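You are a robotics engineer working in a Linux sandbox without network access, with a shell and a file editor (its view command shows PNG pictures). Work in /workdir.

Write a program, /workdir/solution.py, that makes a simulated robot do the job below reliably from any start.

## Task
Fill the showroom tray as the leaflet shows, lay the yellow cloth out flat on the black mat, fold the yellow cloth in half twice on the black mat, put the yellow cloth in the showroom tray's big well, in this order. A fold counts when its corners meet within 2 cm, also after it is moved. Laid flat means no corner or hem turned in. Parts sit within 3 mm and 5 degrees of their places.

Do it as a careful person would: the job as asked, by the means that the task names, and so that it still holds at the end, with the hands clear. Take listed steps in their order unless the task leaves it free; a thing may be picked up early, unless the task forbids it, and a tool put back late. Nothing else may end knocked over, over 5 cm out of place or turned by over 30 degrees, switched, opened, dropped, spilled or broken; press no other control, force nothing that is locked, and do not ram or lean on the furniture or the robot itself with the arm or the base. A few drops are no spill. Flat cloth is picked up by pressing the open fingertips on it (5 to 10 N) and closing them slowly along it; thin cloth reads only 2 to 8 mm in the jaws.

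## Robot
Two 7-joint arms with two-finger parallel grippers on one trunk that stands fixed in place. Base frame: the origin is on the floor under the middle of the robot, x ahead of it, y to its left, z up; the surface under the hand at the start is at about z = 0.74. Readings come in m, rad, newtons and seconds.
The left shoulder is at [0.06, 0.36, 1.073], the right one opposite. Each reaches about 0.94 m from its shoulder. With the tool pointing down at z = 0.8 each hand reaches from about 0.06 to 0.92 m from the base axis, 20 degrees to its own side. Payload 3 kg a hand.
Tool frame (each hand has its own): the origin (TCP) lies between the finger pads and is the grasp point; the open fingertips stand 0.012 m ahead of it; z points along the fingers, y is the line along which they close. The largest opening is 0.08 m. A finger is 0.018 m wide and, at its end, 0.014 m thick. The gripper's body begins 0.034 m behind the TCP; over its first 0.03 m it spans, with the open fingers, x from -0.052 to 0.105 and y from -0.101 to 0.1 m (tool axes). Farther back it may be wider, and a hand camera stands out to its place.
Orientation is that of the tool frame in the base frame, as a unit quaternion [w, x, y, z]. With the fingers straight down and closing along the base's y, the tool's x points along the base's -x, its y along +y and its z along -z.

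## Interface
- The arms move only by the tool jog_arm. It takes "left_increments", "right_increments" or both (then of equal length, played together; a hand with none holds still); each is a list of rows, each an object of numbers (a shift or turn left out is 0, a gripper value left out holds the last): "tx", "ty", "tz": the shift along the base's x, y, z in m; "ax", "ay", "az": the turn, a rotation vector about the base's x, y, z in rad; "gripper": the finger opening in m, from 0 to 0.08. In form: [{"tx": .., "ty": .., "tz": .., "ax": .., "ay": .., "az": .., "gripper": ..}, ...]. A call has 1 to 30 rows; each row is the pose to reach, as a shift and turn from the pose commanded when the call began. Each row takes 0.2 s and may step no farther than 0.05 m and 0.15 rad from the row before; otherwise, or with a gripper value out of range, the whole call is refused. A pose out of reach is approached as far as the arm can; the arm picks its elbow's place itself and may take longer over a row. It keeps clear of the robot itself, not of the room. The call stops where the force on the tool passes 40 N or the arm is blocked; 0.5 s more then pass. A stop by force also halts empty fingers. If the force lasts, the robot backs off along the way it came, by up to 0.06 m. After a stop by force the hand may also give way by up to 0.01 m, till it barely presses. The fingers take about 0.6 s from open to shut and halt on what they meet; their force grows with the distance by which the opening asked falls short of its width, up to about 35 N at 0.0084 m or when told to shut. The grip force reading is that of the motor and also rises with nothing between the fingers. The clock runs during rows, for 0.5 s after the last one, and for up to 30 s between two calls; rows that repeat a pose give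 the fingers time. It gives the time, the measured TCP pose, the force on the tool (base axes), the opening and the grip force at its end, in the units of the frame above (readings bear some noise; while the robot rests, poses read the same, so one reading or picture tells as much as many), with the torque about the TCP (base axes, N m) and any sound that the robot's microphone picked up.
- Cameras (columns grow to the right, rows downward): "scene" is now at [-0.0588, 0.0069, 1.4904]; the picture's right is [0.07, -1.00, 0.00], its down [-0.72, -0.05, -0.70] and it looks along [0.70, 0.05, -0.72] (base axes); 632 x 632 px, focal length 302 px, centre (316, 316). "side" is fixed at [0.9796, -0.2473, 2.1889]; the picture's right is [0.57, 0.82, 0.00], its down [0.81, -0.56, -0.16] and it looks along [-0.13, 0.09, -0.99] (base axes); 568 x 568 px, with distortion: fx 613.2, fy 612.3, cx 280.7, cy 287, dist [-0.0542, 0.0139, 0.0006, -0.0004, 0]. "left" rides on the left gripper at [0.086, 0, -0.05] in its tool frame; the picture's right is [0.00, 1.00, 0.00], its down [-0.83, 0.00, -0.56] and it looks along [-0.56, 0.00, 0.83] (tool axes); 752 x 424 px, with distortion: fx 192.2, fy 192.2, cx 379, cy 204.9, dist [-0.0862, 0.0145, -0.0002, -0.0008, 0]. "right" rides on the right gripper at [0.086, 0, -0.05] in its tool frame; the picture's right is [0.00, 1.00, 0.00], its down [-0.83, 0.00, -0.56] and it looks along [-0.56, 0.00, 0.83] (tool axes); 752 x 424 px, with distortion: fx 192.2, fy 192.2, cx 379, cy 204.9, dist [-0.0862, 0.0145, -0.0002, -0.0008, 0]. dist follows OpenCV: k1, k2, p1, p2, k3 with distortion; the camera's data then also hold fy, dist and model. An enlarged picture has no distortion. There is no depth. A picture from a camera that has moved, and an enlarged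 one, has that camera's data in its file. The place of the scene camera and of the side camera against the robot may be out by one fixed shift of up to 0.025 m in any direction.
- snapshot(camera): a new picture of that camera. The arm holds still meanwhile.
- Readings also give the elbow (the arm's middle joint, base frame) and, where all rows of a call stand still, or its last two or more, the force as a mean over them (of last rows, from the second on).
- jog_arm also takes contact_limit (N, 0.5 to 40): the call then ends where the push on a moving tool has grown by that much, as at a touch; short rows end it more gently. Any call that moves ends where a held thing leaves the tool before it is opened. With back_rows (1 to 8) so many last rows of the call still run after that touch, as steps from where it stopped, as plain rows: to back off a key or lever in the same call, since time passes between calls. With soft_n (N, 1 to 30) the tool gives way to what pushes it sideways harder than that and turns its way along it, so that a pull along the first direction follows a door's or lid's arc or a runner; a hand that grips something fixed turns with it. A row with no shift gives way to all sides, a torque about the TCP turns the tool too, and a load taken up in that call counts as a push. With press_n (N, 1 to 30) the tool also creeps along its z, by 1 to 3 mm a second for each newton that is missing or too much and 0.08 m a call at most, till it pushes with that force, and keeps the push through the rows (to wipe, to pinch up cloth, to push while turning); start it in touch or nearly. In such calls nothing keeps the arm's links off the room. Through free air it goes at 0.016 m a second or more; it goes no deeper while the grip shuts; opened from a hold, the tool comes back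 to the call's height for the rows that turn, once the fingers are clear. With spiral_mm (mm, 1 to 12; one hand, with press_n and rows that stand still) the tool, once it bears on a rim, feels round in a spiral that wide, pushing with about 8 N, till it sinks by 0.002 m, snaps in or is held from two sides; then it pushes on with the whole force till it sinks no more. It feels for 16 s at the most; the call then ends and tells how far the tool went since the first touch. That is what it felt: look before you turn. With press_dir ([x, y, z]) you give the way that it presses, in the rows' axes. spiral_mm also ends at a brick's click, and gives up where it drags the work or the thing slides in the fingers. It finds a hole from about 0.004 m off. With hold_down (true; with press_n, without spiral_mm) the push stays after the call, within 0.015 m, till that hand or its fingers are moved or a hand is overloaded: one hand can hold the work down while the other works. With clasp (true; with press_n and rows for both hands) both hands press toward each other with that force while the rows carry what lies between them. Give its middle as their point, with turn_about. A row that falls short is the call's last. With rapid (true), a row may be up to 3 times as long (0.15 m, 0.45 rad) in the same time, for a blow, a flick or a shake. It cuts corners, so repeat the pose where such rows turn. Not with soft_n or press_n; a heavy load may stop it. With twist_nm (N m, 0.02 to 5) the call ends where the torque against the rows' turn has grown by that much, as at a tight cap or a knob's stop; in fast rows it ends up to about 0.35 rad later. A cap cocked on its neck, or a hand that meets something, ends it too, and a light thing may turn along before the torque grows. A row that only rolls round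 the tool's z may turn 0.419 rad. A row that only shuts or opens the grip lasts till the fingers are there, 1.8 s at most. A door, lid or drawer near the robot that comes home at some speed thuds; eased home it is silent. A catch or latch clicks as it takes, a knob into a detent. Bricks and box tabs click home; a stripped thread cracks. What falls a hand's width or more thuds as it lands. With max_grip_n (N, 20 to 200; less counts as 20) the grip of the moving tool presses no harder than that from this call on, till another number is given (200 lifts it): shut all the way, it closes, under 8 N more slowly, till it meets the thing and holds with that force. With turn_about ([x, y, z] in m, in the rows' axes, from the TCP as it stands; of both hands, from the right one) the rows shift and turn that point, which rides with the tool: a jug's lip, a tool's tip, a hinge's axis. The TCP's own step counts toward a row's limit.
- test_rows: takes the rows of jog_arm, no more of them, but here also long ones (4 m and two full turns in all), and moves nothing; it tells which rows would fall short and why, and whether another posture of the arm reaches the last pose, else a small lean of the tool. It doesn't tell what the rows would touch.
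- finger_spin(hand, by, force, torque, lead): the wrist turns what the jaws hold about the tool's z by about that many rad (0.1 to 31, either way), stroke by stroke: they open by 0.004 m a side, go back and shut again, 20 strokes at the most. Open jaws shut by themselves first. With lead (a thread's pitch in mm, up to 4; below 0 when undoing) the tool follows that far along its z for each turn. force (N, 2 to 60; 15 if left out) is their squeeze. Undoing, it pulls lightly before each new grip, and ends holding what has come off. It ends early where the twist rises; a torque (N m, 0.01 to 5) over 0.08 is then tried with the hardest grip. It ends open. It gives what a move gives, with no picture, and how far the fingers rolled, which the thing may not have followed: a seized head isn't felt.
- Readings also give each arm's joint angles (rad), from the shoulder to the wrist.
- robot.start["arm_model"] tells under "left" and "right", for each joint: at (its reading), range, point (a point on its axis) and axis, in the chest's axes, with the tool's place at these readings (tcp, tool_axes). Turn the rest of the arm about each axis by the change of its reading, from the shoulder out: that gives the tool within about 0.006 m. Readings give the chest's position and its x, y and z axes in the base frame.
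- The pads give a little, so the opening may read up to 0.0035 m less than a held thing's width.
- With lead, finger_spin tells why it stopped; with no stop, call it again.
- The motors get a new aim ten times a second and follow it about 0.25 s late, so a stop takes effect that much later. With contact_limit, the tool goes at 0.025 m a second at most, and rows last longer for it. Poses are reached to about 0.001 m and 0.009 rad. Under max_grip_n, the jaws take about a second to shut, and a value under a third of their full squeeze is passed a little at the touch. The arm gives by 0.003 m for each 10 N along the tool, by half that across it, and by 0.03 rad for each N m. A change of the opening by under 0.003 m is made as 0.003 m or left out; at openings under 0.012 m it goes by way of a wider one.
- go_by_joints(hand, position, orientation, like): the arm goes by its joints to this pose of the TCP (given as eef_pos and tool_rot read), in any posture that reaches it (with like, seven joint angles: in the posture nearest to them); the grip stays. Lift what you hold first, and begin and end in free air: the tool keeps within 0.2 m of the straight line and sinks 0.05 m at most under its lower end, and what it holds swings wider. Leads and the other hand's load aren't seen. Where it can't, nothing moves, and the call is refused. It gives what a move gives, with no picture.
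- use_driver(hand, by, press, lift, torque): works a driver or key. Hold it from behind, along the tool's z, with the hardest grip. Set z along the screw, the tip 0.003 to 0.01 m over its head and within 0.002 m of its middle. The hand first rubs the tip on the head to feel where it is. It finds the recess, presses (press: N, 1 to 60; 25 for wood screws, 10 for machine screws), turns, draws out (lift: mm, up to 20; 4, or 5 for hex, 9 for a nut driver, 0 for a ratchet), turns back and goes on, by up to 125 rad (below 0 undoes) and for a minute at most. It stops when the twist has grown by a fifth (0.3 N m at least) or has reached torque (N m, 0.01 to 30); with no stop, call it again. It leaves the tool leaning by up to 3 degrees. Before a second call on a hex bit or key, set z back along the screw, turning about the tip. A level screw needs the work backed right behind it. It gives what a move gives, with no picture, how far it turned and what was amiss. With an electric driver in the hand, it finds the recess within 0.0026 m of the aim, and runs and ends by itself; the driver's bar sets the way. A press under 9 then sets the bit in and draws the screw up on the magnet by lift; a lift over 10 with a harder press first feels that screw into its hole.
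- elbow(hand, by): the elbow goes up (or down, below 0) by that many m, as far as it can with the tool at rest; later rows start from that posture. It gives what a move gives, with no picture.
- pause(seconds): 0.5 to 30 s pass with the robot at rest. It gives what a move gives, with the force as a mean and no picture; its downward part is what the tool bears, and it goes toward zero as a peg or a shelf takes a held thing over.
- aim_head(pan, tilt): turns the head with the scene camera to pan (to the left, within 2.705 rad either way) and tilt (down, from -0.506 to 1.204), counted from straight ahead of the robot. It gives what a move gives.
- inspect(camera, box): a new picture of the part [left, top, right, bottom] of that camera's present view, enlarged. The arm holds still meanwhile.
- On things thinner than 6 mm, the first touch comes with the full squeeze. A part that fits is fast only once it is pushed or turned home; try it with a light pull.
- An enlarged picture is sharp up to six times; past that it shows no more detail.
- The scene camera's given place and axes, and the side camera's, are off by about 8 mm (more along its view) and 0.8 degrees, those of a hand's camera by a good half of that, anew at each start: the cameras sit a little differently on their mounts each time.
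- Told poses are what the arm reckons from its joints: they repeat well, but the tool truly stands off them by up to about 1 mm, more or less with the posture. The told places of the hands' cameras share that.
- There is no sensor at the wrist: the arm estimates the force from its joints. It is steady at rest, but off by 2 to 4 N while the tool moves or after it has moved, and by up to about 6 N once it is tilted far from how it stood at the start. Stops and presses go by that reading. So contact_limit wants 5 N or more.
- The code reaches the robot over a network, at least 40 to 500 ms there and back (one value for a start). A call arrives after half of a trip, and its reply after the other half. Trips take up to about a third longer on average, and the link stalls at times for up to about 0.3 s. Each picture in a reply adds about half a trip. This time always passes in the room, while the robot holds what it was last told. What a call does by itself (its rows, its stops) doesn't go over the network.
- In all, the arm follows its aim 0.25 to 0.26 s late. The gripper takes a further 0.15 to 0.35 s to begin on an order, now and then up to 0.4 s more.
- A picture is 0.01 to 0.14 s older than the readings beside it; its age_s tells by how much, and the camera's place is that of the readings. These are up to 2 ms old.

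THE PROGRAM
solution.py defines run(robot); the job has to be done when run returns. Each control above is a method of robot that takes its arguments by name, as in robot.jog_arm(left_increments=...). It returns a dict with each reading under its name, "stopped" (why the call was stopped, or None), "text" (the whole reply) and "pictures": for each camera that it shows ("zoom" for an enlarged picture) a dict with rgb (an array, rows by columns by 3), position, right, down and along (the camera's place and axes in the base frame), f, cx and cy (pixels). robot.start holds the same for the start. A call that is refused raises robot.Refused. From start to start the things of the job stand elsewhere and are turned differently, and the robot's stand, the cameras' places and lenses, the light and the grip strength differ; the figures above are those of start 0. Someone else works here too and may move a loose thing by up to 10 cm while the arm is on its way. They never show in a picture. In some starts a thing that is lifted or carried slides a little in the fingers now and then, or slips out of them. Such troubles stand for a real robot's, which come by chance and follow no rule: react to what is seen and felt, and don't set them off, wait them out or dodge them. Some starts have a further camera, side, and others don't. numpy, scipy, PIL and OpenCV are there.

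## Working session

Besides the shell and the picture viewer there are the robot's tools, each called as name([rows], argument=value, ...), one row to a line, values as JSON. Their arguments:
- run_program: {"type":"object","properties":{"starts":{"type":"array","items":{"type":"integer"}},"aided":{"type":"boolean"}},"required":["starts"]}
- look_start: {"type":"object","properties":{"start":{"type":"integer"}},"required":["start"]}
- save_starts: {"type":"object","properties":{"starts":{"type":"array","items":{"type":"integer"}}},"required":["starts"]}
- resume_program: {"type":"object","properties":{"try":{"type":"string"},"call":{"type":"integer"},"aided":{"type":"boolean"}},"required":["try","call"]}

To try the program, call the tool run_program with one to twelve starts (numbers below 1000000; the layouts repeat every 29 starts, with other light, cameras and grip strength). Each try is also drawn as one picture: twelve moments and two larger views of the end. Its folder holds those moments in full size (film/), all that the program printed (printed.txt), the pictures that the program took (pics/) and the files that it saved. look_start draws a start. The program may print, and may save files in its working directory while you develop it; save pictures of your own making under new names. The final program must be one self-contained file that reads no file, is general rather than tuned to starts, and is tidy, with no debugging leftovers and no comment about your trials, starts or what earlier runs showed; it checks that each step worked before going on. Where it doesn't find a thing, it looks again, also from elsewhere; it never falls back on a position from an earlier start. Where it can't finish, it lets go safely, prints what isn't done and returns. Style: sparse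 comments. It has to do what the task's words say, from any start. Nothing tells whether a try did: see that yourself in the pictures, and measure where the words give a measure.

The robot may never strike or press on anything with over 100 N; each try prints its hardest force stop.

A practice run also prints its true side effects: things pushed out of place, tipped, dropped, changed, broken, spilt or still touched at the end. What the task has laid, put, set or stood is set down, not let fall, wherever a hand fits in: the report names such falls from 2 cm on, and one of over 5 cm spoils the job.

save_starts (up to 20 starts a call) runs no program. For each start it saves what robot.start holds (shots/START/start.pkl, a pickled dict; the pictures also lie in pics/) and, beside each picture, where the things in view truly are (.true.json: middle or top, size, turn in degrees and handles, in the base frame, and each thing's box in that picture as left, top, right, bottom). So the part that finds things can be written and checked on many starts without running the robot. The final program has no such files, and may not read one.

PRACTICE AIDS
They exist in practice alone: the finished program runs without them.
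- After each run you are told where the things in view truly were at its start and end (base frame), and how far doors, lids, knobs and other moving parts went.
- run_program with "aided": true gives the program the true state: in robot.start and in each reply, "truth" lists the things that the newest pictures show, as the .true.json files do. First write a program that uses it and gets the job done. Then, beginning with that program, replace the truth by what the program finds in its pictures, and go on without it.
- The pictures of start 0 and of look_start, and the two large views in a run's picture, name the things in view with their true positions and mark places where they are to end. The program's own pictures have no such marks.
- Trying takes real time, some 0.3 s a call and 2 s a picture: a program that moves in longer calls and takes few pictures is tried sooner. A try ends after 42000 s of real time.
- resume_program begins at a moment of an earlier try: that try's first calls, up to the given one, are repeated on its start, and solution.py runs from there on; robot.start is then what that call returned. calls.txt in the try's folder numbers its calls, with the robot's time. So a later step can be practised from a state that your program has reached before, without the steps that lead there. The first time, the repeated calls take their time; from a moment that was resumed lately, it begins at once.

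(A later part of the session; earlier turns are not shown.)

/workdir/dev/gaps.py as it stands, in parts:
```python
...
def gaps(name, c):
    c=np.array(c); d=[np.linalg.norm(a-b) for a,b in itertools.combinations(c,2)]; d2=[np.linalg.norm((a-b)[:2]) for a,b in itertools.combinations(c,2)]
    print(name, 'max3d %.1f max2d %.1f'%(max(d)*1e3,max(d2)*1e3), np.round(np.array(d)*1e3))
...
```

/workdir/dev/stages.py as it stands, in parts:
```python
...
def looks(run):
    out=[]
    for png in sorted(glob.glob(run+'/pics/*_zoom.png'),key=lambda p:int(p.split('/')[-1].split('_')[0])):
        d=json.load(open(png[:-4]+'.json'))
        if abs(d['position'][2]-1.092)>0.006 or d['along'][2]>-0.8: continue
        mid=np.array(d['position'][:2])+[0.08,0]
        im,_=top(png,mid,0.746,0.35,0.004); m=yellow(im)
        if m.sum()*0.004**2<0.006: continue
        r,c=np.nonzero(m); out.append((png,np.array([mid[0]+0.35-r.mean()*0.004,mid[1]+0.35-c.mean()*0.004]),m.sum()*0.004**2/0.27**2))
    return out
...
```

run_program(starts=[252,262,263,264,265,266,267,268,269,270,271,272])

```text
start 252: the program ran to its end; ended at 959 s after 464 calls; force stops 0; side effects: none; picture: runs/127_start252/film.png
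truly, at the start (base frame, m): small cleaner bottle middle [0.598, 0.01, 0.78], turned -155.0 degrees; round watch charger middle [0.768, 0.085, 0.746], turned -138.0 degrees; green watch head middle [0.703, -0.141, 0.745], turned -83.0 degrees; green strap pack middle [0.654, 0.029, 0.772], turned -132.0 degrees; round watch charger middle [0.858, -0.157, 0.746], turned -86.0 degrees; purple watch head middle [0.834, -0.031, 0.745], turned 91.0 degrees; purple strap pack middle [0.711, 0.017, 0.772], turned -56.0 degrees; round watch charger middle [0.768, -0.138, 0.746], turned -101.0 degrees; orange watch head middle [0.544, -0.14, 0.745], turned 128.0 degrees; orange strap pack middle [0.638, -0.068, 0.772], turned -26.0 degrees; round watch charger middle [0.718, -0.067, 0.746], turned 160.0 degrees; red watch head middle [0.635, -0.155, 0.745], turned -91.0 degrees; red strap pack middle [0.551, -0.065, 0.772], turned 56.0 degrees; yellow cloth middle [0.68, 0.281, 0.759], its own corners [[0.649, 0.38, 0.743], [0.652, 0.3, 0.745], [0.694, 0.147, 0.743], [0.603, 0.269, 0.747]], 27% lying open; black mat top [0.73, 0.29, 0.742], turned -90.0 degrees; showroom tray's big well top [0.638, -0.285, 0.748], turned -90.0 degrees
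truly, at the end (base frame, m): small cleaner bottle middle [0.847, -0.425, 0.788], turned -155.0 degrees; round watch charger middle [0.847, -0.375, 0.754], turned 133.0 degrees; green watch head middle [0.77, -0.232, 0.753], turned -90.0 degrees; green strap pack middle [0.574, -0.42, 0.78], turned -90.0 degrees; round watch charger middle [0.849, -0.325, 0.754], turned -101.0 degrees; purple watch head middle [0.771, -0.293, 0.753], turned -90.0 degrees; purple strap pack middle [0.618, -0.421, 0.78], turned -90.0 degrees; round watch charger middle [0.848, -0.225, 0.754], turned -101.0 degrees; orange watch head middle [0.77, -0.356, 0.753], turned -90.0 degrees; orange strap pack middle [0.662, -0.419, 0.78], turned -90.0 degrees; round watch charger middle [0.848, -0.274, 0.754], turned -19.0 degrees; red watch head middle [0.77, -0.418, 0.753], turned -90.0 degrees; red strap pack middle [0.706, -0.42, 0.78], turned 90.0 degrees; yellow cloth middle [0.639, -0.291, 0.759], its own corners [[0.704, -0.224, 0.749], [0.694, -0.23, 0.75], [0.697, -0.227, 0.75], [0.7, -0.227, 0.756]], 24% lying open; black mat top [0.73, 0.29, 0.742], turned -90.0 degrees; showroom tray's big well top [0.638, -0.285, 0.748], turned -90.0 degrees

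start 262: the program ran to its end; ended at 884 s after 460 calls; force stops 0; side effects: none; picture: runs/127_start262/film.png
truly, at the start (base frame, m): small cleaner bottle middle [0.679, 0.065, 0.78], turned 163.0 degrees; round watch charger middle [0.832, 0.011, 0.746], turned 148.0 degrees; green watch head middle [0.709, -0.142, 0.745], turned -85.0 degrees; green strap pack middle [0.742, -0.014, 0.772], turned -132.0 degrees; round watch charger middle [0.561, -0.092, 0.746], turned 47.0 degrees; purple watch head middle [0.871, -0.069, 0.745], turned -19.0 degrees; purple strap pack middle [0.59, 0.061, 0.772], turned -162.0 degrees; round watch charger middle [0.632, -0.087, 0.746], turned -157.0 degrees; orange watch head middle [0.645, -0.025, 0.745], turned 94.0 degrees; orange strap pack middle [0.863, -0.132, 0.772], turned 0.0 degrees; round watch charger middle [0.767, 0.049, 0.746], turned -39.0 degrees; red watch head middle [0.603, -0.156, 0.745], turned -119.0 degrees; red strap pack middle [0.539, 0.065, 0.772], turned -93.0 degrees; yellow cloth middle [0.74, 0.292, 0.757], its own corners [[0.699, 0.39, 0.743], [0.716, 0.303, 0.744], [0.758, 0.149, 0.743], [0.662, 0.289, 0.746]], 28% lying open; black mat top [0.73, 0.29, 0.742], turned -90.0 degrees; showroom tray's big well top [0.638, -0.285, 0.748], turned -90.0 degrees
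truly, at the end (base frame, m): small cleaner bottle middle [0.847, -0.425, 0.788], turned 163.0 degrees; round watch charger middle [0.848, -0.325, 0.754], turned 87.0 degrees; green watch head middle [0.771, -0.232, 0.753], turned -90.0 degrees; green strap pack middle [0.574, -0.42, 0.78], turned -90.0 degrees; round watch charger middle [0.848, -0.224, 0.754], turned 77.0 degrees; purple watch head middle [0.77, -0.295, 0.753], turned -90.0 degrees; purple strap pack middle [0.619, -0.42, 0.78], turned -90.0 degrees; round watch charger middle [0.848, -0.274, 0.754], turned 158.0 degrees; orange watch head middle [0.77, -0.355, 0.753], turned -90.0 degrees; orange strap pack middle [0.662, -0.42, 0.78], turned -90.0 degrees; round watch charger middle [0.848, -0.374, 0.754], turned -84.0 degrees; red watch head middle [0.77, -0.418, 0.753], turned -89.0 degrees; red strap pack middle [0.706, -0.42, 0.78], turned -90.0 degrees; yellow cloth middle [0.643, -0.297, 0.755], its own corners [[0.693, -0.225, 0.75], [0.696, -0.231, 0.748], [0.7, -0.227, 0.75], [0.698, -0.232, 0.75]], 26% lying open; black mat top [0.73, 0.29, 0.742], turned -90.0 degrees; showroom tray's big well top [0.638, -0.285, 0.748], turned -90.0 degrees

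start 263: the program ran to its end; ended at 880 s after 517 calls; force stops 0; side effects: none; picture: runs/127_start263/film.png
truly, at the start (base frame, m): small cleaner bottle middle [0.648, 0.009, 0.78], turned -90.0 degrees; round watch charger middle [0.641, -0.091, 0.746], turned -127.0 degrees; green watch head middle [0.739, -0.189, 0.745], turned -66.0 degrees; green strap pack middle [0.827, -0.135, 0.772], turned -6.0 degrees; round watch charger middle [0.646, -0.157, 0.746], turned -91.0 degrees; purple watch head middle [0.907, -0.109, 0.745], turned -22.0 degrees; purple strap pack middle [0.698, -0.002, 0.772], turned 73.0 degrees; round watch charger middle [0.751, -0.104, 0.746], turned 109.0 degrees; orange watch head middle [0.587, -0.002, 0.745], turned 110.0 degrees; orange strap pack middle [0.813, -0.076, 0.772], turned -42.0 degrees; round watch charger middle [0.841, -0.205, 0.746], turned 114.0 degrees; red watch head middle [0.829, 0.014, 0.745], turned 110.0 degrees; red strap pack middle [0.754, -0.027, 0.772], turned -106.0 degrees; yellow cloth middle [0.786, 0.245, 0.761], its own corners [[0.817, 0.328, 0.743], [0.79, 0.24, 0.743], [0.709, 0.143, 0.743], [0.723, 0.296, 0.744]], 28% lying open; black mat top [0.78, 0.24, 0.742], turned -90.0 degrees; showroom tray's big well top [0.688, -0.335, 0.748], turned -90.0 degrees
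truly, at the end (base frame, m): small cleaner bottle middle [0.904, -0.463, 0.788], turned -73.0 degrees; round watch charger middle [0.899, -0.313, 0.754], turned 42.0 degrees; green watch head middle [0.821, -0.273, 0.753], turned -88.0 degrees; green strap pack middle [0.63, -0.467, 0.78], turned -88.0 degrees; round watch charger middle [0.899, -0.263, 0.754], turned -59.0 degrees; purple watch head middle [0.823, -0.335, 0.753], turned -88.0 degrees; purple strap pack middle [0.675, -0.467, 0.78], turned 91.0 degrees; round watch charger middle [0.797, -0.207, 0.747], turned 85.0 degrees; orange watch head middle [0.825, -0.397, 0.753], turned -88.0 degrees; orange strap pack middle [0.719, -0.465, 0.78], turned -88.0 degrees; round watch charger middle [0.901, -0.362, 0.754], turned 14.0 degrees; red watch head middle [0.827, -0.46, 0.753], turned -88.0 degrees; red strap pack middle [0.763, -0.463, 0.78], turned -88.0 degrees; yellow cloth middle [0.786, 0.245, 0.761], its own corners [[0.817, 0.328, 0.743], [0.79, 0.24, 0.743], [0.709, 0.143, 0.743], [0.723, 0.296, 0.744]], 28% lying open; black mat top [0.78, 0.24, 0.742], turned -90.0 degrees; showroom tray's big well top [0.69, -0.33, 0.748], turned -88.0 degrees
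Not done: fill the showroom tray; lay the cloth flat, fold it twice and put it in the big well (no way to get at the charger)

start 264: the program ran to its end; ended at 1102 s after 564 calls; force stops 0; side effects: none; picture: runs/127_start264/film.png
truly, at the start (base frame, m): small cleaner bottle middle [0.714, -0.177, 0.78], turned 123.0 degrees; round watch charger middle [0.664, -0.283, 0.746], turned 71.0 degrees; green watch head middle [0.769, -0.3, 0.745], turned -76.0 degrees; green strap pack middle [0.76, -0.129, 0.772], turned 174.0 degrees; round watch charger middle [0.833, -0.244, 0.746], turned -59.0 degrees; purple watch head middle [0.878, -0.3, 0.745], turned -2.0 degrees; purple strap pack middle [0.65, -0.225, 0.772], turned -36.0 degrees; round watch charger middle [0.699, -0.114, 0.746], turned 104.0 degrees; orange watch head middle [0.812, -0.18, 0.745], turned 79.0 degrees; orange strap pack middle [0.924, -0.305, 0.772], turned 92.0 degrees; round watch charger middle [0.91, -0.195, 0.746], turned 9.0 degrees; red watch head middle [0.598, -0.158, 0.745], turned -95.0 degrees; red strap pack middle [0.826, -0.116, 0.772], turned -77.0 degrees; yellow cloth middle [0.739, 0.133, 0.761], its own corners [[0.773, 0.215, 0.743], [0.738, 0.133, 0.743], [0.673, 0.02, 0.743], [0.699, 0.187, 0.745]], 25% lying open; black mat top [0.78, 0.14, 0.742], turned -90.0 degrees; showroom tray's big well top [0.688, -0.435, 0.748], turned -90.0 degrees
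truly, at the end (base frame, m): small cleaner bottle middle [0.898, -0.575, 0.788], turned 122.0 degrees; round watch charger middle [0.898, -0.526, 0.754], turned -50.0 degrees; green watch head middle [0.82, -0.381, 0.753], turned -90.0 degrees; green strap pack middle [0.624, -0.57, 0.78], turned -90.0 degrees; round watch charger middle [0.898, -0.425, 0.754], turned -45.0 degrees; purple watch head middle [0.821, -0.445, 0.753], turned -89.0 degrees; purple strap pack middle [0.667, -0.57, 0.78], turned -90.0 degrees; round watch charger middle [0.899, -0.375, 0.754], turned 168.0 degrees; orange watch head middle [0.82, -0.506, 0.753], turned -90.0 degrees; orange strap pack middle [0.712, -0.57, 0.78], turned 90.0 degrees; round watch charger middle [0.898, -0.474, 0.754], turned -52.0 degrees; red watch head middle [0.82, -0.568, 0.753], turned -91.0 degrees; red strap pack middle [0.756, -0.571, 0.78], turned -90.0 degrees; yellow cloth middle [0.694, -0.435, 0.754], its own corners [[0.752, -0.36, 0.749], [0.757, -0.366, 0.749], [0.748, -0.365, 0.751], [0.743, -0.373, 0.751]], 26% lying open; black mat top [0.78, 0.14, 0.742], turned -90.0 degrees; showroom tray's big well top [0.688, -0.435, 0.748], turned -90.0 degrees

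start 265: the program ran to its end; ended at 1119 s after 546 calls; force stops 0; side effects: none; picture: runs/127_start265/film.png
truly, at the start (base frame, m): small cleaner bottle middle [0.65, 0.018, 0.78], turned -12.0 degrees; round watch charger middle [0.543, -0.195, 0.746], turned -93.0 degrees; green watch head middle [0.722, -0.16, 0.745], turned -65.0 degrees; green strap pack middle [0.76, -0.044, 0.772], turned 175.0 degrees; round watch charger middle [0.666, -0.039, 0.746], turned -144.0 degrees; purple watch head middle [0.585, -0.11, 0.745], turned 81.0 degrees; purple strap pack middle [0.772, 0.011, 0.772], turned -96.0 degrees; round watch charger middle [0.871, -0.038, 0.746], turned -129.0 degrees; orange watch head middle [0.644, -0.181, 0.745], turned 4.0 degrees; orange strap pack middle [0.823, -0.197, 0.772], turned 28.0 degrees; round watch charger middle [0.57, 0.005, 0.746], turned 158.0 degrees; red watch head middle [0.842, -0.123, 0.745], turned -14.0 degrees; red strap pack middle [0.651, -0.103, 0.772], turned -28.0 degrees; yellow cloth middle [0.761, 0.232, 0.762], its own corners [[0.765, 0.32, 0.743], [0.759, 0.231, 0.743], [0.727, 0.109, 0.743], [0.701, 0.264, 0.743]], 25% lying open; black mat top [0.73, 0.24, 0.742], turned -90.0 degrees; showroom tray's big well top [0.638, -0.335, 0.748], turned -90.0 degrees
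truly, at the end (base frame, m): small cleaner bottle middle [0.847, -0.475, 0.788], turned -10.0 degrees; round watch charger middle [0.847, -0.275, 0.754], turned -93.0 degrees; green watch head middle [0.77, -0.282, 0.753], turned -89.0 degrees; green strap pack middle [0.574, -0.47, 0.78], turned -91.0 degrees; round watch charger middle [0.847, -0.375, 0.754], turned -174.0 degrees; purple watch head middle [0.77, -0.344, 0.753], turned -90.0 degrees; purple strap pack middle [0.618, -0.47, 0.78], turned -90.0 degrees; round watch charger middle [0.848, -0.425, 0.754], turned 140.0 degrees; orange watch head middle [0.77, -0.406, 0.753], turned -90.0 degrees; orange strap pack middle [0.662, -0.471, 0.78], turned -90.0 degrees; round watch charger middle [0.847, -0.325, 0.754], turned 158.0 degrees; red watch head middle [0.77, -0.468, 0.753], turned -89.0 degrees; red strap pack middle [0.706, -0.47, 0.78], turned -90.0 degrees; yellow cloth middle [0.643, -0.344, 0.757], its own corners [[0.693, -0.266, 0.749], [0.691, -0.272, 0.75], [0.697, -0.274, 0.749], [0.695, -0.279, 0.752]], 23% lying open; black mat top [0.73, 0.24, 0.742], turned -90.0 degrees; showroom tray's big well top [0.638, -0.335, 0.748], turned -90.0 degrees

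start 266: the program ran to its end; ended at 1408 s after 703 calls; force stops 0; side effects: none; picture: runs/127_start266/film.png
truly, at the start (base frame, m): small cleaner bottle middle [0.69, 0.039, 0.78], turned -2.0 degrees; round watch charger middle [0.572, -0.066, 0.746], turned 121.0 degrees; green watch head middle [0.74, -0.127, 0.745], turned -86.0 degrees; green strap pack middle [0.686, -0.083, 0.772], turned 87.0 degrees; round watch charger middle [0.682, -0.016, 0.746], turned 125.0 degrees; purple watch head middle [0.629, -0.125, 0.745], turned 177.0 degrees; purple strap pack middle [0.841, 0.002, 0.772], turned -88.0 degrees; round watch charger middle [0.62, 0.021, 0.746], turned -17.0 degrees; orange watch head middle [0.558, -0.137, 0.745], turned -86.0 degrees; orange strap pack middle [0.775, -0.001, 0.772], turned 31.0 degrees; round watch charger middle [0.559, 0.064, 0.746], turned -28.0 degrees; red watch head middle [0.876, -0.127, 0.745], turned 87.0 degrees; red strap pack middle [0.812, -0.113, 0.772], turned 106.0 degrees; yellow cloth middle [0.713, 0.288, 0.758], its own corners [[0.732, 0.367, 0.743], [0.719, 0.275, 0.743], [0.65, 0.158, 0.743], [0.661, 0.35, 0.755]], 30% lying open; black mat top [0.73, 0.29, 0.742], turned -90.0 degrees; showroom tray's big well top [0.638, -0.285, 0.748], turned -90.0 degrees
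truly, at the end (base frame, m): small cleaner bottle middle [0.848, -0.425, 0.788], turned -1.0 degrees; round watch charger middle [0.848, -0.224, 0.754], turned 121.0 degrees; green watch head middle [0.77, -0.232, 0.753], turned -90.0 degrees; green strap pack middle [0.574, -0.42, 0.78], turned 90.0 degrees; round watch charger middle [0.848, -0.375, 0.754], turned 92.0 degrees; purple watch head middle [0.77, -0.294, 0.753], turned -90.0 degrees; purple strap pack middle [0.618, -0.421, 0.78], turned -90.0 degrees; round watch charger middle [0.848, -0.325, 0.754], turned -32.0 degrees; orange watch head middle [0.77, -0.356, 0.753], turned -90.0 degrees; orange strap pack middle [0.662, -0.421, 0.78], turned 90.0 degrees; round watch charger middle [0.848, -0.275, 0.754], turned -29.0 degrees; red watch head middle [0.771, -0.418, 0.753], turned -89.0 degrees; red strap pack middle [0.707, -0.42, 0.78], turned 90.0 degrees; yellow cloth middle [0.639, -0.295, 0.753], its own corners [[0.697, -0.226, 0.749], [0.698, -0.226, 0.755], [0.7, -0.23, 0.763], [0.702, -0.233, 0.749]], 25% lying open; black mat top [0.73, 0.29, 0.742], turned -90.0 degrees; showroom tray's big well top [0.638, -0.285, 0.748], turned -90.0 degrees

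start 267: the program ran to its end; ended at 969 s after 483 calls; force stops 0; side effects: none; picture: runs/127_start267/film.png
truly, at the start (base frame, m): small cleaner bottle middle [0.754, -0.111, 0.78], turned 4.0 degrees; round watch charger middle [0.56, -0.032, 0.746], turned 36.0 degrees; green watch head middle [0.697, -0.251, 0.745], turned -60.0 degrees; green strap pack middle [0.619, -0.041, 0.772], turned 58.0 degrees; round watch charger middle [0.71, -0.178, 0.746], turned 35.0 degrees; purple watch head middle [0.758, -0.251, 0.745], turned -84.0 degrees; purple strap pack middle [0.592, -0.173, 0.772], turned -26.0 degrees; round watch charger middle [0.846, -0.129, 0.746], turned -1.0 degrees; orange watch head middle [0.561, -0.233, 0.745], turned -67.0 degrees; orange strap pack middle [0.592, -0.116, 0.772], turned -109.0 degrees; round watch charger middle [0.74, -0.037, 0.746], turned 90.0 degrees; red watch head middle [0.902, -0.203, 0.745], turned -11.0 degrees; red strap pack middle [0.855, -0.043, 0.772], turned 50.0 degrees; yellow cloth middle [0.659, 0.204, 0.757], its own corners [[0.702, 0.307, 0.743], [0.677, 0.217, 0.742], [0.602, 0.062, 0.743], [0.58, 0.235, 0.747]], 28% lying open; black mat top [0.73, 0.19, 0.742], turned -90.0 degrees; showroom tray's big well top [0.638, -0.385, 0.748], turned -90.0 degrees
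truly, at the end (base frame, m): small cleaner bottle middle [0.847, -0.525, 0.788], turned 3.0 degrees; round watch charger middle [0.848, -0.425, 0.754], turned 21.0 degrees; green watch head middle [0.771, -0.332, 0.753], turned -90.0 degrees; green strap pack middle [0.573, -0.52, 0.78], turned 90.0 degrees; round watch charger middle [0.848, -0.325, 0.754], turned 34.0 degrees; purple watch head middle [0.771, -0.393, 0.753], turned -90.0 degrees; purple strap pack middle [0.617, -0.52, 0.78], turned -90.0 degrees; round watch charger middle [0.848, -0.475, 0.754], turned -76.0 degrees; orange watch head middle [0.769, -0.456, 0.753], turned -90.0 degrees; orange strap pack middle [0.661, -0.52, 0.78], turned -90.0 degrees; round watch charger middle [0.848, -0.374, 0.754], turned 74.0 degrees; red watch head middle [0.769, -0.517, 0.753], turned -90.0 degrees; red strap pack middle [0.706, -0.521, 0.78], turned 90.0 degrees; yellow cloth middle [0.649, -0.388, 0.755], its own corners [[0.702, -0.32, 0.75], [0.703, -0.321, 0.749], [0.7, -0.326, 0.752], [0.696, -0.329, 0.751]], 24% lying open; black mat top [0.73, 0.19, 0.742], turned -90.0 degrees; showroom tray's big well top [0.638, -0.385, 0.748], turned -90.0 degrees

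start 268: the program ran to its end; ended at 1356 s after 706 calls; force stops 1, the hardest at 57 N; side effects: none; picture: runs/127_start268/film.png
truly, at the start (base frame, m): small cleaner bottle middle [0.604, -0.153, 0.78], turned 39.0 degrees; round watch charger middle [0.762, -0.116, 0.746], turned -78.0 degrees; green watch head middle [0.767, -0.26, 0.745], turned -89.0 degrees; green strap pack middle [0.923, -0.236, 0.772], turned -151.0 degrees; round watch charger middle [0.612, -0.092, 0.746], turned -167.0 degrees; purple watch head middle [0.706, -0.119, 0.745], turned 89.0 degrees; purple strap pack middle [0.673, -0.178, 0.772], turned -157.0 degrees; round watch charger middle [0.819, -0.017, 0.746], turned -28.0 degrees; orange watch head middle [0.836, -0.225, 0.745], turned -8.0 degrees; orange strap pack middle [0.741, -0.035, 0.772], turned -70.0 degrees; round watch charger middle [0.829, -0.147, 0.746], turned -154.0 degrees; red watch head middle [0.621, -0.254, 0.745], turned -96.0 degrees; red strap pack middle [0.741, -0.182, 0.772], turned -101.0 degrees; yellow cloth middle [0.75, 0.19, 0.763], its own corners [[0.782, 0.283, 0.743], [0.75, 0.196, 0.744], [0.662, 0.105, 0.743], [0.665, 0.169, 0.755]], 23% lying open; black mat top [0.78, 0.19, 0.742], turned -90.0 degrees; showroom tray's big well top [0.688, -0.385, 0.748], turned -90.0 degrees
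truly, at the end (base frame, m): small cleaner bottle middle [0.898, -0.526, 0.788], turned 66.0 degrees; round watch charger middle [0.898, -0.425, 0.754], turned 87.0 degrees; green watch head middle [0.82, -0.332, 0.753], turned -90.0 degrees; green strap pack middle [0.624, -0.52, 0.78], turned -90.0 degrees; round watch charger middle [0.898, -0.325, 0.754], turned -92.0 degrees; purple watch head middle [0.82, -0.394, 0.753], turned -91.0 degrees; purple strap pack middle [0.669, -0.52, 0.78], turned -91.0 degrees; round watch charger middle [0.898, -0.474, 0.754], turned -79.0 degrees; orange watch head middle [0.82, -0.459, 0.755], turned -90.0 degrees; orange strap pack middle [0.712, -0.52, 0.78], turned -90.0 degrees; round watch charger middle [0.898, -0.376, 0.754], turned -169.0 degrees; red watch head middle [0.82, -0.519, 0.753], turned -90.0 degrees; red strap pack middle [0.756, -0.521, 0.78], turned -90.0 degrees; yellow cloth middle [0.694, -0.383, 0.751], its own corners [[0.759, -0.325, 0.749], [0.759, -0.325, 0.759], [0.759, -0.321, 0.754], [0.75, -0.33, 0.751]], 26% lying open; black mat top [0.78, 0.19, 0.742], turned -90.0 degrees; showroom tray's big well top [0.688, -0.385, 0.748], turned -90.0 degrees

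start 269: the program ran to its end; ended at 1743 s after 757 calls; force stops 0; side effects: none; picture: runs/127_start269/film.png
truly, at the start (base frame, m): small cleaner bottle middle [0.724, -0.179, 0.78], turned 157.0 degrees; round watch charger middle [0.813, -0.094, 0.746], turned -17.0 degrees; green watch head middle [0.745, -0.253, 0.745], turned -81.0 degrees; green strap pack middle [0.585, -0.066, 0.772], turned -159.0 degrees; round watch charger middle [0.824, -0.174, 0.746], turned 167.0 degrees; purple watch head middle [0.735, -0.107, 0.745], turned 72.0 degrees; purple strap pack middle [0.552, -0.17, 0.772], turned 172.0 degrees; round watch charger middle [0.779, -0.034, 0.746], turned 32.0 degrees; orange watch head middle [0.553, -0.239, 0.745], turned 109.0 degrees; orange strap pack middle [0.525, -0.041, 0.772], turned 93.0 degrees; round watch charger middle [0.625, -0.157, 0.746], turned 159.0 degrees; red watch head middle [0.644, -0.247, 0.745], turned -153.0 degrees; red strap pack middle [0.696, -0.013, 0.772], turned 151.0 degrees; yellow cloth middle [0.673, 0.205, 0.76], its own corners [[0.641, 0.293, 0.743], [0.652, 0.21, 0.743], [0.705, 0.072, 0.743], [0.593, 0.205, 0.753]], 28% lying open; black mat top [0.73, 0.19, 0.742], turned -90.0 degrees; showroom tray's big well top [0.638, -0.385, 0.748], turned -90.0 degrees
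truly, at the end (base frame, m): small cleaner bottle middle [0.847, -0.525, 0.788], turned 156.0 degrees; round watch charger middle [0.848, -0.374, 0.754], turned -62.0 degrees; green watch head middle [0.77, -0.332, 0.753], turned -90.0 degrees; green strap pack middle [0.574, -0.52, 0.78], turned -90.0 degrees; round watch charger middle [0.848, -0.325, 0.754], turned 167.0 degrees; purple watch head middle [0.77, -0.394, 0.753], turned -90.0 degrees; purple strap pack middle [0.618, -0.52, 0.78], turned 90.0 degrees; round watch charger middle [0.847, -0.475, 0.754], turned -133.0 degrees; orange watch head middle [0.77, -0.455, 0.753], turned -89.0 degrees; orange strap pack middle [0.662, -0.519, 0.78], turned 90.0 degrees; round watch charger middle [0.847, -0.425, 0.754], turned -51.0 degrees; red watch head middle [0.77, -0.517, 0.753], turned -90.0 degrees; red strap pack middle [0.706, -0.519, 0.78], turned 90.0 degrees; yellow cloth middle [0.649, -0.387, 0.755], its own corners [[0.705, -0.315, 0.749], [0.701, -0.319, 0.759], [0.697, -0.318, 0.757], [0.701, -0.319, 0.751]], 24% lying open; black mat top [0.73, 0.19, 0.742], turned -90.0 degrees; showroom tray's big well top [0.638, -0.385, 0.748], turned -90.0 degrees

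start 270: the program ran to its end; ended at 1506 s after 766 calls; force stops 0; side effects: none; picture: runs/127_start270/film.png
truly, at the start (base frame, m): small cleaner bottle middle [0.73, -0.048, 0.78], turned -48.0 degrees; round watch charger middle [0.648, -0.053, 0.746], turned 93.0 degrees; green watch head middle [0.708, -0.19, 0.745], turned -86.0 degrees; green strap pack middle [0.847, -0.052, 0.772], turned -18.0 degrees; round watch charger middle [0.608, -0.191, 0.746], turned 22.0 degrees; purple watch head middle [0.811, -0.186, 0.745], turned 3.0 degrees; purple strap pack middle [0.695, 0.028, 0.772], turned -106.0 degrees; round watch charger middle [0.636, -0.11, 0.746], turned 170.0 degrees; orange watch head middle [0.758, -0.118, 0.745], turned -154.0 degrees; orange strap pack middle [0.759, -0.207, 0.772], turned -94.0 degrees; round watch charger middle [0.572, -0.1, 0.746], turned 0.0 degrees; red watch head middle [0.854, -0.114, 0.745], turned 129.0 degrees; red strap pack middle [0.594, 0.017, 0.772], turned -64.0 degrees; yellow cloth middle [0.724, 0.243, 0.76], its own corners [[0.724, 0.34, 0.743], [0.71, 0.249, 0.743], [0.711, 0.106, 0.743], [0.654, 0.266, 0.744]], 28% lying open; black mat top [0.73, 0.24, 0.742], turned -90.0 degrees; showroom tray's big well top [0.638, -0.335, 0.748], turned -90.0 degrees
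truly, at the end (base frame, m): small cleaner bottle middle [0.847, -0.475, 0.788], turned -48.0 degrees; round watch charger middle [0.847, -0.425, 0.754], turned 3.0 degrees; green watch head middle [0.77, -0.282, 0.753], turned -91.0 degrees; green strap pack middle [0.574, -0.471, 0.78], turned 90.0 degrees; round watch charger middle [0.848, -0.275, 0.754], turned 22.0 degrees; purple watch head middle [0.77, -0.344, 0.753], turned -90.0 degrees; purple strap pack middle [0.618, -0.47, 0.78], turned -90.0 degrees; round watch charger middle [0.848, -0.375, 0.754], turned -85.0 degrees; orange watch head middle [0.77, -0.406, 0.753], turned -90.0 degrees; orange strap pack middle [0.662, -0.47, 0.78], turned -90.0 degrees; round watch charger middle [0.848, -0.325, 0.754], turned 29.0 degrees; red watch head middle [0.77, -0.468, 0.753], turned -90.0 degrees; red strap pack middle [0.706, -0.47, 0.78], turned -90.0 degrees; yellow cloth middle [0.642, -0.337, 0.754], its own corners [[0.697, -0.273, 0.749], [0.703, -0.268, 0.749], [0.704, -0.268, 0.759], [0.702, -0.283, 0.759]], 25% lying open; black mat top [0.73, 0.24, 0.742], turned -90.0 degrees; showroom tray's big well top [0.638, -0.335, 0.748], turned -90.0 degrees

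start 271: the program ran to its end; ended at 1329 s after 628 calls; force stops 0; side effects: none; picture: runs/127_start271/film.png
truly, at the start (base frame, m): small cleaner bottle middle [0.573, 0.038, 0.78], turned 170.0 degrees; round watch charger middle [0.85, 0.075, 0.746], turned 47.0 degrees; green watch head middle [0.738, -0.096, 0.745], turned -82.0 degrees; green strap pack middle [0.642, -0.073, 0.772], turned 72.0 degrees; round watch charger middle [0.75, -0.023, 0.746], turned 80.0 degrees; purple watch head middle [0.761, 0.103, 0.745], turned 130.0 degrees; purple strap pack middle [0.56, 0.111, 0.772], turned -86.0 degrees; round watch charger middle [0.856, -0.106, 0.746], turned 33.0 degrees; orange watch head middle [0.554, -0.018, 0.745], turned -90.0 degrees; orange strap pack middle [0.845, -0.04, 0.772], turned -91.0 degrees; round watch charger middle [0.664, -0.014, 0.746], turned -95.0 degrees; red watch head middle [0.691, 0.103, 0.745], turned -147.0 degrees; red strap pack middle [0.684, 0.042, 0.772], turned 39.0 degrees; yellow cloth middle [0.777, 0.354, 0.765], its own corners [[0.808, 0.446, 0.743], [0.766, 0.363, 0.743], [0.708, 0.252, 0.743], [0.719, 0.4, 0.745]], 25% lying open; black mat top [0.73, 0.34, 0.742], turned -90.0 degrees; showroom tray's big well top [0.638, -0.235, 0.748], turned -90.0 degrees
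truly, at the end (base frame, m): small cleaner bottle middle [0.848, -0.375, 0.788], turned 170.0 degrees; round watch charger middle [0.848, -0.326, 0.754], turned -28.0 degrees; green watch head middle [0.77, -0.181, 0.753], turned -90.0 degrees; green strap pack middle [0.574, -0.37, 0.78], turned 90.0 degrees; round watch charger middle [0.847, -0.175, 0.754], turned -56.0 degrees; purple watch head middle [0.77, -0.243, 0.753], turned -90.0 degrees; purple strap pack middle [0.618, -0.371, 0.78], turned -90.0 degrees; round watch charger middle [0.848, -0.225, 0.754], turned 4.0 degrees; orange watch head middle [0.77, -0.305, 0.753], turned -90.0 degrees; orange strap pack middle [0.662, -0.37, 0.78], turned -90.0 degrees; round watch charger middle [0.848, -0.274, 0.754], turned 115.0 degrees; red watch head middle [0.77, -0.368, 0.753], turned -90.0 degrees; red strap pack middle [0.706, -0.37, 0.78], turned 90.0 degrees; yellow cloth middle [0.641, -0.246, 0.755], its own corners [[0.701, -0.178, 0.755], [0.697, -0.182, 0.751], [0.693, -0.173, 0.749], [0.697, -0.18, 0.749]], 25% lying open; black mat top [0.73, 0.34, 0.742], turned -90.0 degrees; showroom tray's big well top [0.638, -0.235, 0.748], turned -90.0 degrees

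start 272: the program ran to its end; ended at 1305 s after 655 calls; force stops 1, the hardest at 40 N; side effects: none; picture: runs/127_start272/film.png
truly, at the start (base frame, m): small cleaner bottle middle [0.755, -0.072, 0.78], turned 15.0 degrees; round watch charger middle [0.652, -0.127, 0.746], turned -147.0 degrees; green watch head middle [0.679, -0.202, 0.745], turned -105.0 degrees; green strap pack middle [0.595, -0.06, 0.772], turned 173.0 degrees; round watch charger middle [0.847, -0.204, 0.746], turned 52.0 degrees; purple watch head middle [0.848, -0.031, 0.745], turned -30.0 degrees; purple strap pack middle [0.683, 0.022, 0.772], turned -103.0 degrees; round watch charger middle [0.667, -0.052, 0.746], turned -122.0 degrees; orange watch head middle [0.596, -0.201, 0.745], turned -43.0 degrees; orange strap pack middle [0.821, -0.129, 0.772], turned -135.0 degrees; round watch charger middle [0.736, 0.004, 0.746], turned -23.0 degrees; red watch head middle [0.596, 0.019, 0.745], turned 115.0 degrees; red strap pack middle [0.881, -0.145, 0.772], turned 171.0 degrees; yellow cloth middle [0.765, 0.223, 0.76], its own corners [[0.766, 0.321, 0.743], [0.743, 0.246, 0.743], [0.748, 0.087, 0.743], [0.702, 0.25, 0.746]], 27% lying open; black mat top [0.73, 0.24, 0.742], turned -90.0 degrees; showroom tray's big well top [0.638, -0.335, 0.748], turned -90.0 degrees
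truly, at the end (base frame, m): small cleaner bottle middle [0.847, -0.475, 0.788], turned 14.0 degrees; round watch charger middle [0.848, -0.276, 0.754], turned 18.0 degrees; green watch head middle [0.771, -0.282, 0.753], turned -90.0 degrees; green strap pack middle [0.575, -0.471, 0.78], turned 90.0 degrees; round watch charger middle [0.848, -0.325, 0.754], turned -83.0 degrees; purple watch head middle [0.771, -0.344, 0.753], turned -90.0 degrees; purple strap pack middle [0.618, -0.47, 0.78], turned -90.0 degrees; round watch charger middle [0.848, -0.425, 0.754], turned -107.0 degrees; orange watch head middle [0.77, -0.406, 0.753], turned -90.0 degrees; orange strap pack middle [0.662, -0.47, 0.78], turned -90.0 degrees; round watch charger middle [0.849, -0.375, 0.754], turned -38.0 degrees; red watch head middle [0.771, -0.468, 0.753], turned -90.0 degrees; red strap pack middle [0.706, -0.471, 0.78], turned 90.0 degrees; yellow cloth middle [0.645, -0.337, 0.755], its own corners [[0.705, -0.268, 0.749], [0.699, -0.273, 0.755], [0.702, -0.269, 0.756], [0.707, -0.269, 0.749]], 25% lying open; black mat top [0.73, 0.24, 0.742], turned -90.0 degrees; showroom tray's big well top [0.638, -0.335, 0.748], turned -90.0 degrees
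```

```bash
cd /workdir; python3 - <<'E'
import sys; sys.path.insert(0,'dev')
from gaps import gaps
for n,c in {252:[[0.704, -0.224, 0.749], [0.694, -0.23, 0.75], [0.697, -0.227, 0.75], [0.7, -0.227, 0.756]],
262:[[0.693, -0.225, 0.75], [0.696, -0.231, 0.748], [0.7, -0.227, 0.75], [0.698, -0.232, 0.75]],
264:[[0.752, -0.36, 0.749], [0.757, -0.366, 0.749], [0.748, -0.365, 0.751], [0.743, -0.373, 0.751]],
265:[[0.693, -0.266, 0.749], [0.691, -0.272, 0.75], [0.697, -0.274, 0.749], [0.695, -0.279, 0.752]],
266:[[0.697, -0.226, 0.749], [0.698, -0.226, 0.755], [0.7, -0.23, 0.763], [0.702, -0.233, 0.749]],
267:[[0.702, -0.32, 0.75], [0.703, -0.321, 0.749], [0.7, -0.326, 0.752], [0.696, -0.329, 0.751]],
268:[[0.759, -0.325, 0.749], [0.759, -0.325, 0.759], [0.759, -0.321, 0.754], [0.75, -0.33, 0.751]],
269:[[0.705, -0.315, 0.749], [0.701, -0.319, 0.759], [0.697, -0.318, 0.757], [0.701, -0.319, 0.751]],
270:[[0.697, -0.273, 0.749], [0.703, -0.268, 0.749], [0.704, -0.268, 0.759], [0.702, -0.283, 0.759]],
271:[[0.701, -0.178, 0.755], [0.697, -0.182, 0.751], [0.693, -0.173, 0.749], [0.697, -0.18, 0.749]],
272:[[0.705, -0.268, 0.749], [0.699, -0.273, 0.755], [0.702, -0.269, 0.756], [0.707, -0.269, 0.749]]}.items(): gaps(n,c)
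E
for s in 263 268 272; do echo == $s; grep -v -E "^[0-9]+ [0-9.]+ s (jog_arm|inspect|snapshot)$" runs/127_start$s/calls.txt | cut -c1-170 | head -40; done
cat > dev/sheet.py <<'E'
import sys,glob,cv2,numpy as np,json
run,a,b,w=sys.argv[2],int(sys.argv[3]),int(sys.argv[4]),int(sys.argv[5])
T=[]
for p in sorted(glob.glob(run+'/pics/*_zoom.png'),key=lambda p:int(p.split('/')[-1].split('_')[0])):
    n=int(p.split('/')[-1].split('_')[0])
    if a<=n<=b:
        im=cv2.imread(p); h=w*3//4; s=min(w/im.shape[1],h/im.shape[0]); im=cv2.resize(im,None,fx=s,fy=s,interpolation=cv2.INTER_AREA)[:h,:w]
        t=np.zeros((h,w,3),np.uint8); t[:im.shape[0],:im.shape[1]]=im; cv2.putText(t,str(n),(2,13),0,0.5,(0,255,255),2); cv2.putText(t,str(n),(2,13),0,0.5,(0,0,255),1); T.append(t)
n=1800//w
while len(T)%n: T.append(0*T[0])
cv2.imwrite(sys.argv[1],np.vstack([np.hstack(T[i:i+n]) for i in range(0,len(T),n)]))
E
python3 dev/sheet.py /tmp/h263.png runs/127_start263 50 999 150
```

```text
252 max3d 11.7 max2d 11.7 [12.  8.  9.  4.  9.  7.]
262 max3d 8.6 max2d 8.6 [7. 7. 9. 6. 3. 5.]
264 max3d 15.9 max2d 15.8 [ 8.  7. 16.  9. 16.  9.]
265 max3d 13.5 max2d 13.2 [ 6.  9. 13.  6.  8.  6.]
266 max3d 14.9 max2d 8.6 [ 6. 15.  9.  9. 10. 14.]
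267 max3d 10.9 max2d 10.8 [ 2.  7. 11.  7. 11.  5.]
268 max3d 13.1 max2d 12.7 [10.  6. 10.  6. 13. 13.]
269 max3d 11.7 max2d 8.5 [11. 12.  6.  5.  8.  7.]
270 max3d 18.1 max2d 15.1 [ 8. 13. 15. 10. 18. 15.]
271 max3d 11.2 max2d 9.8 [ 7. 11.  7. 10.  3.  8.]
272 max3d 10.8 max2d 8.9 [10.  8.  2.  5. 11.  9.]
== 263
== 268
327 537.7 s go_by_joints
418 730.9 s pause
583 1086.3 s pause
659 1254.3 s go_by_joints
== 272
543 1060.0 s pause
603 1193.0 s go_by_joints
```

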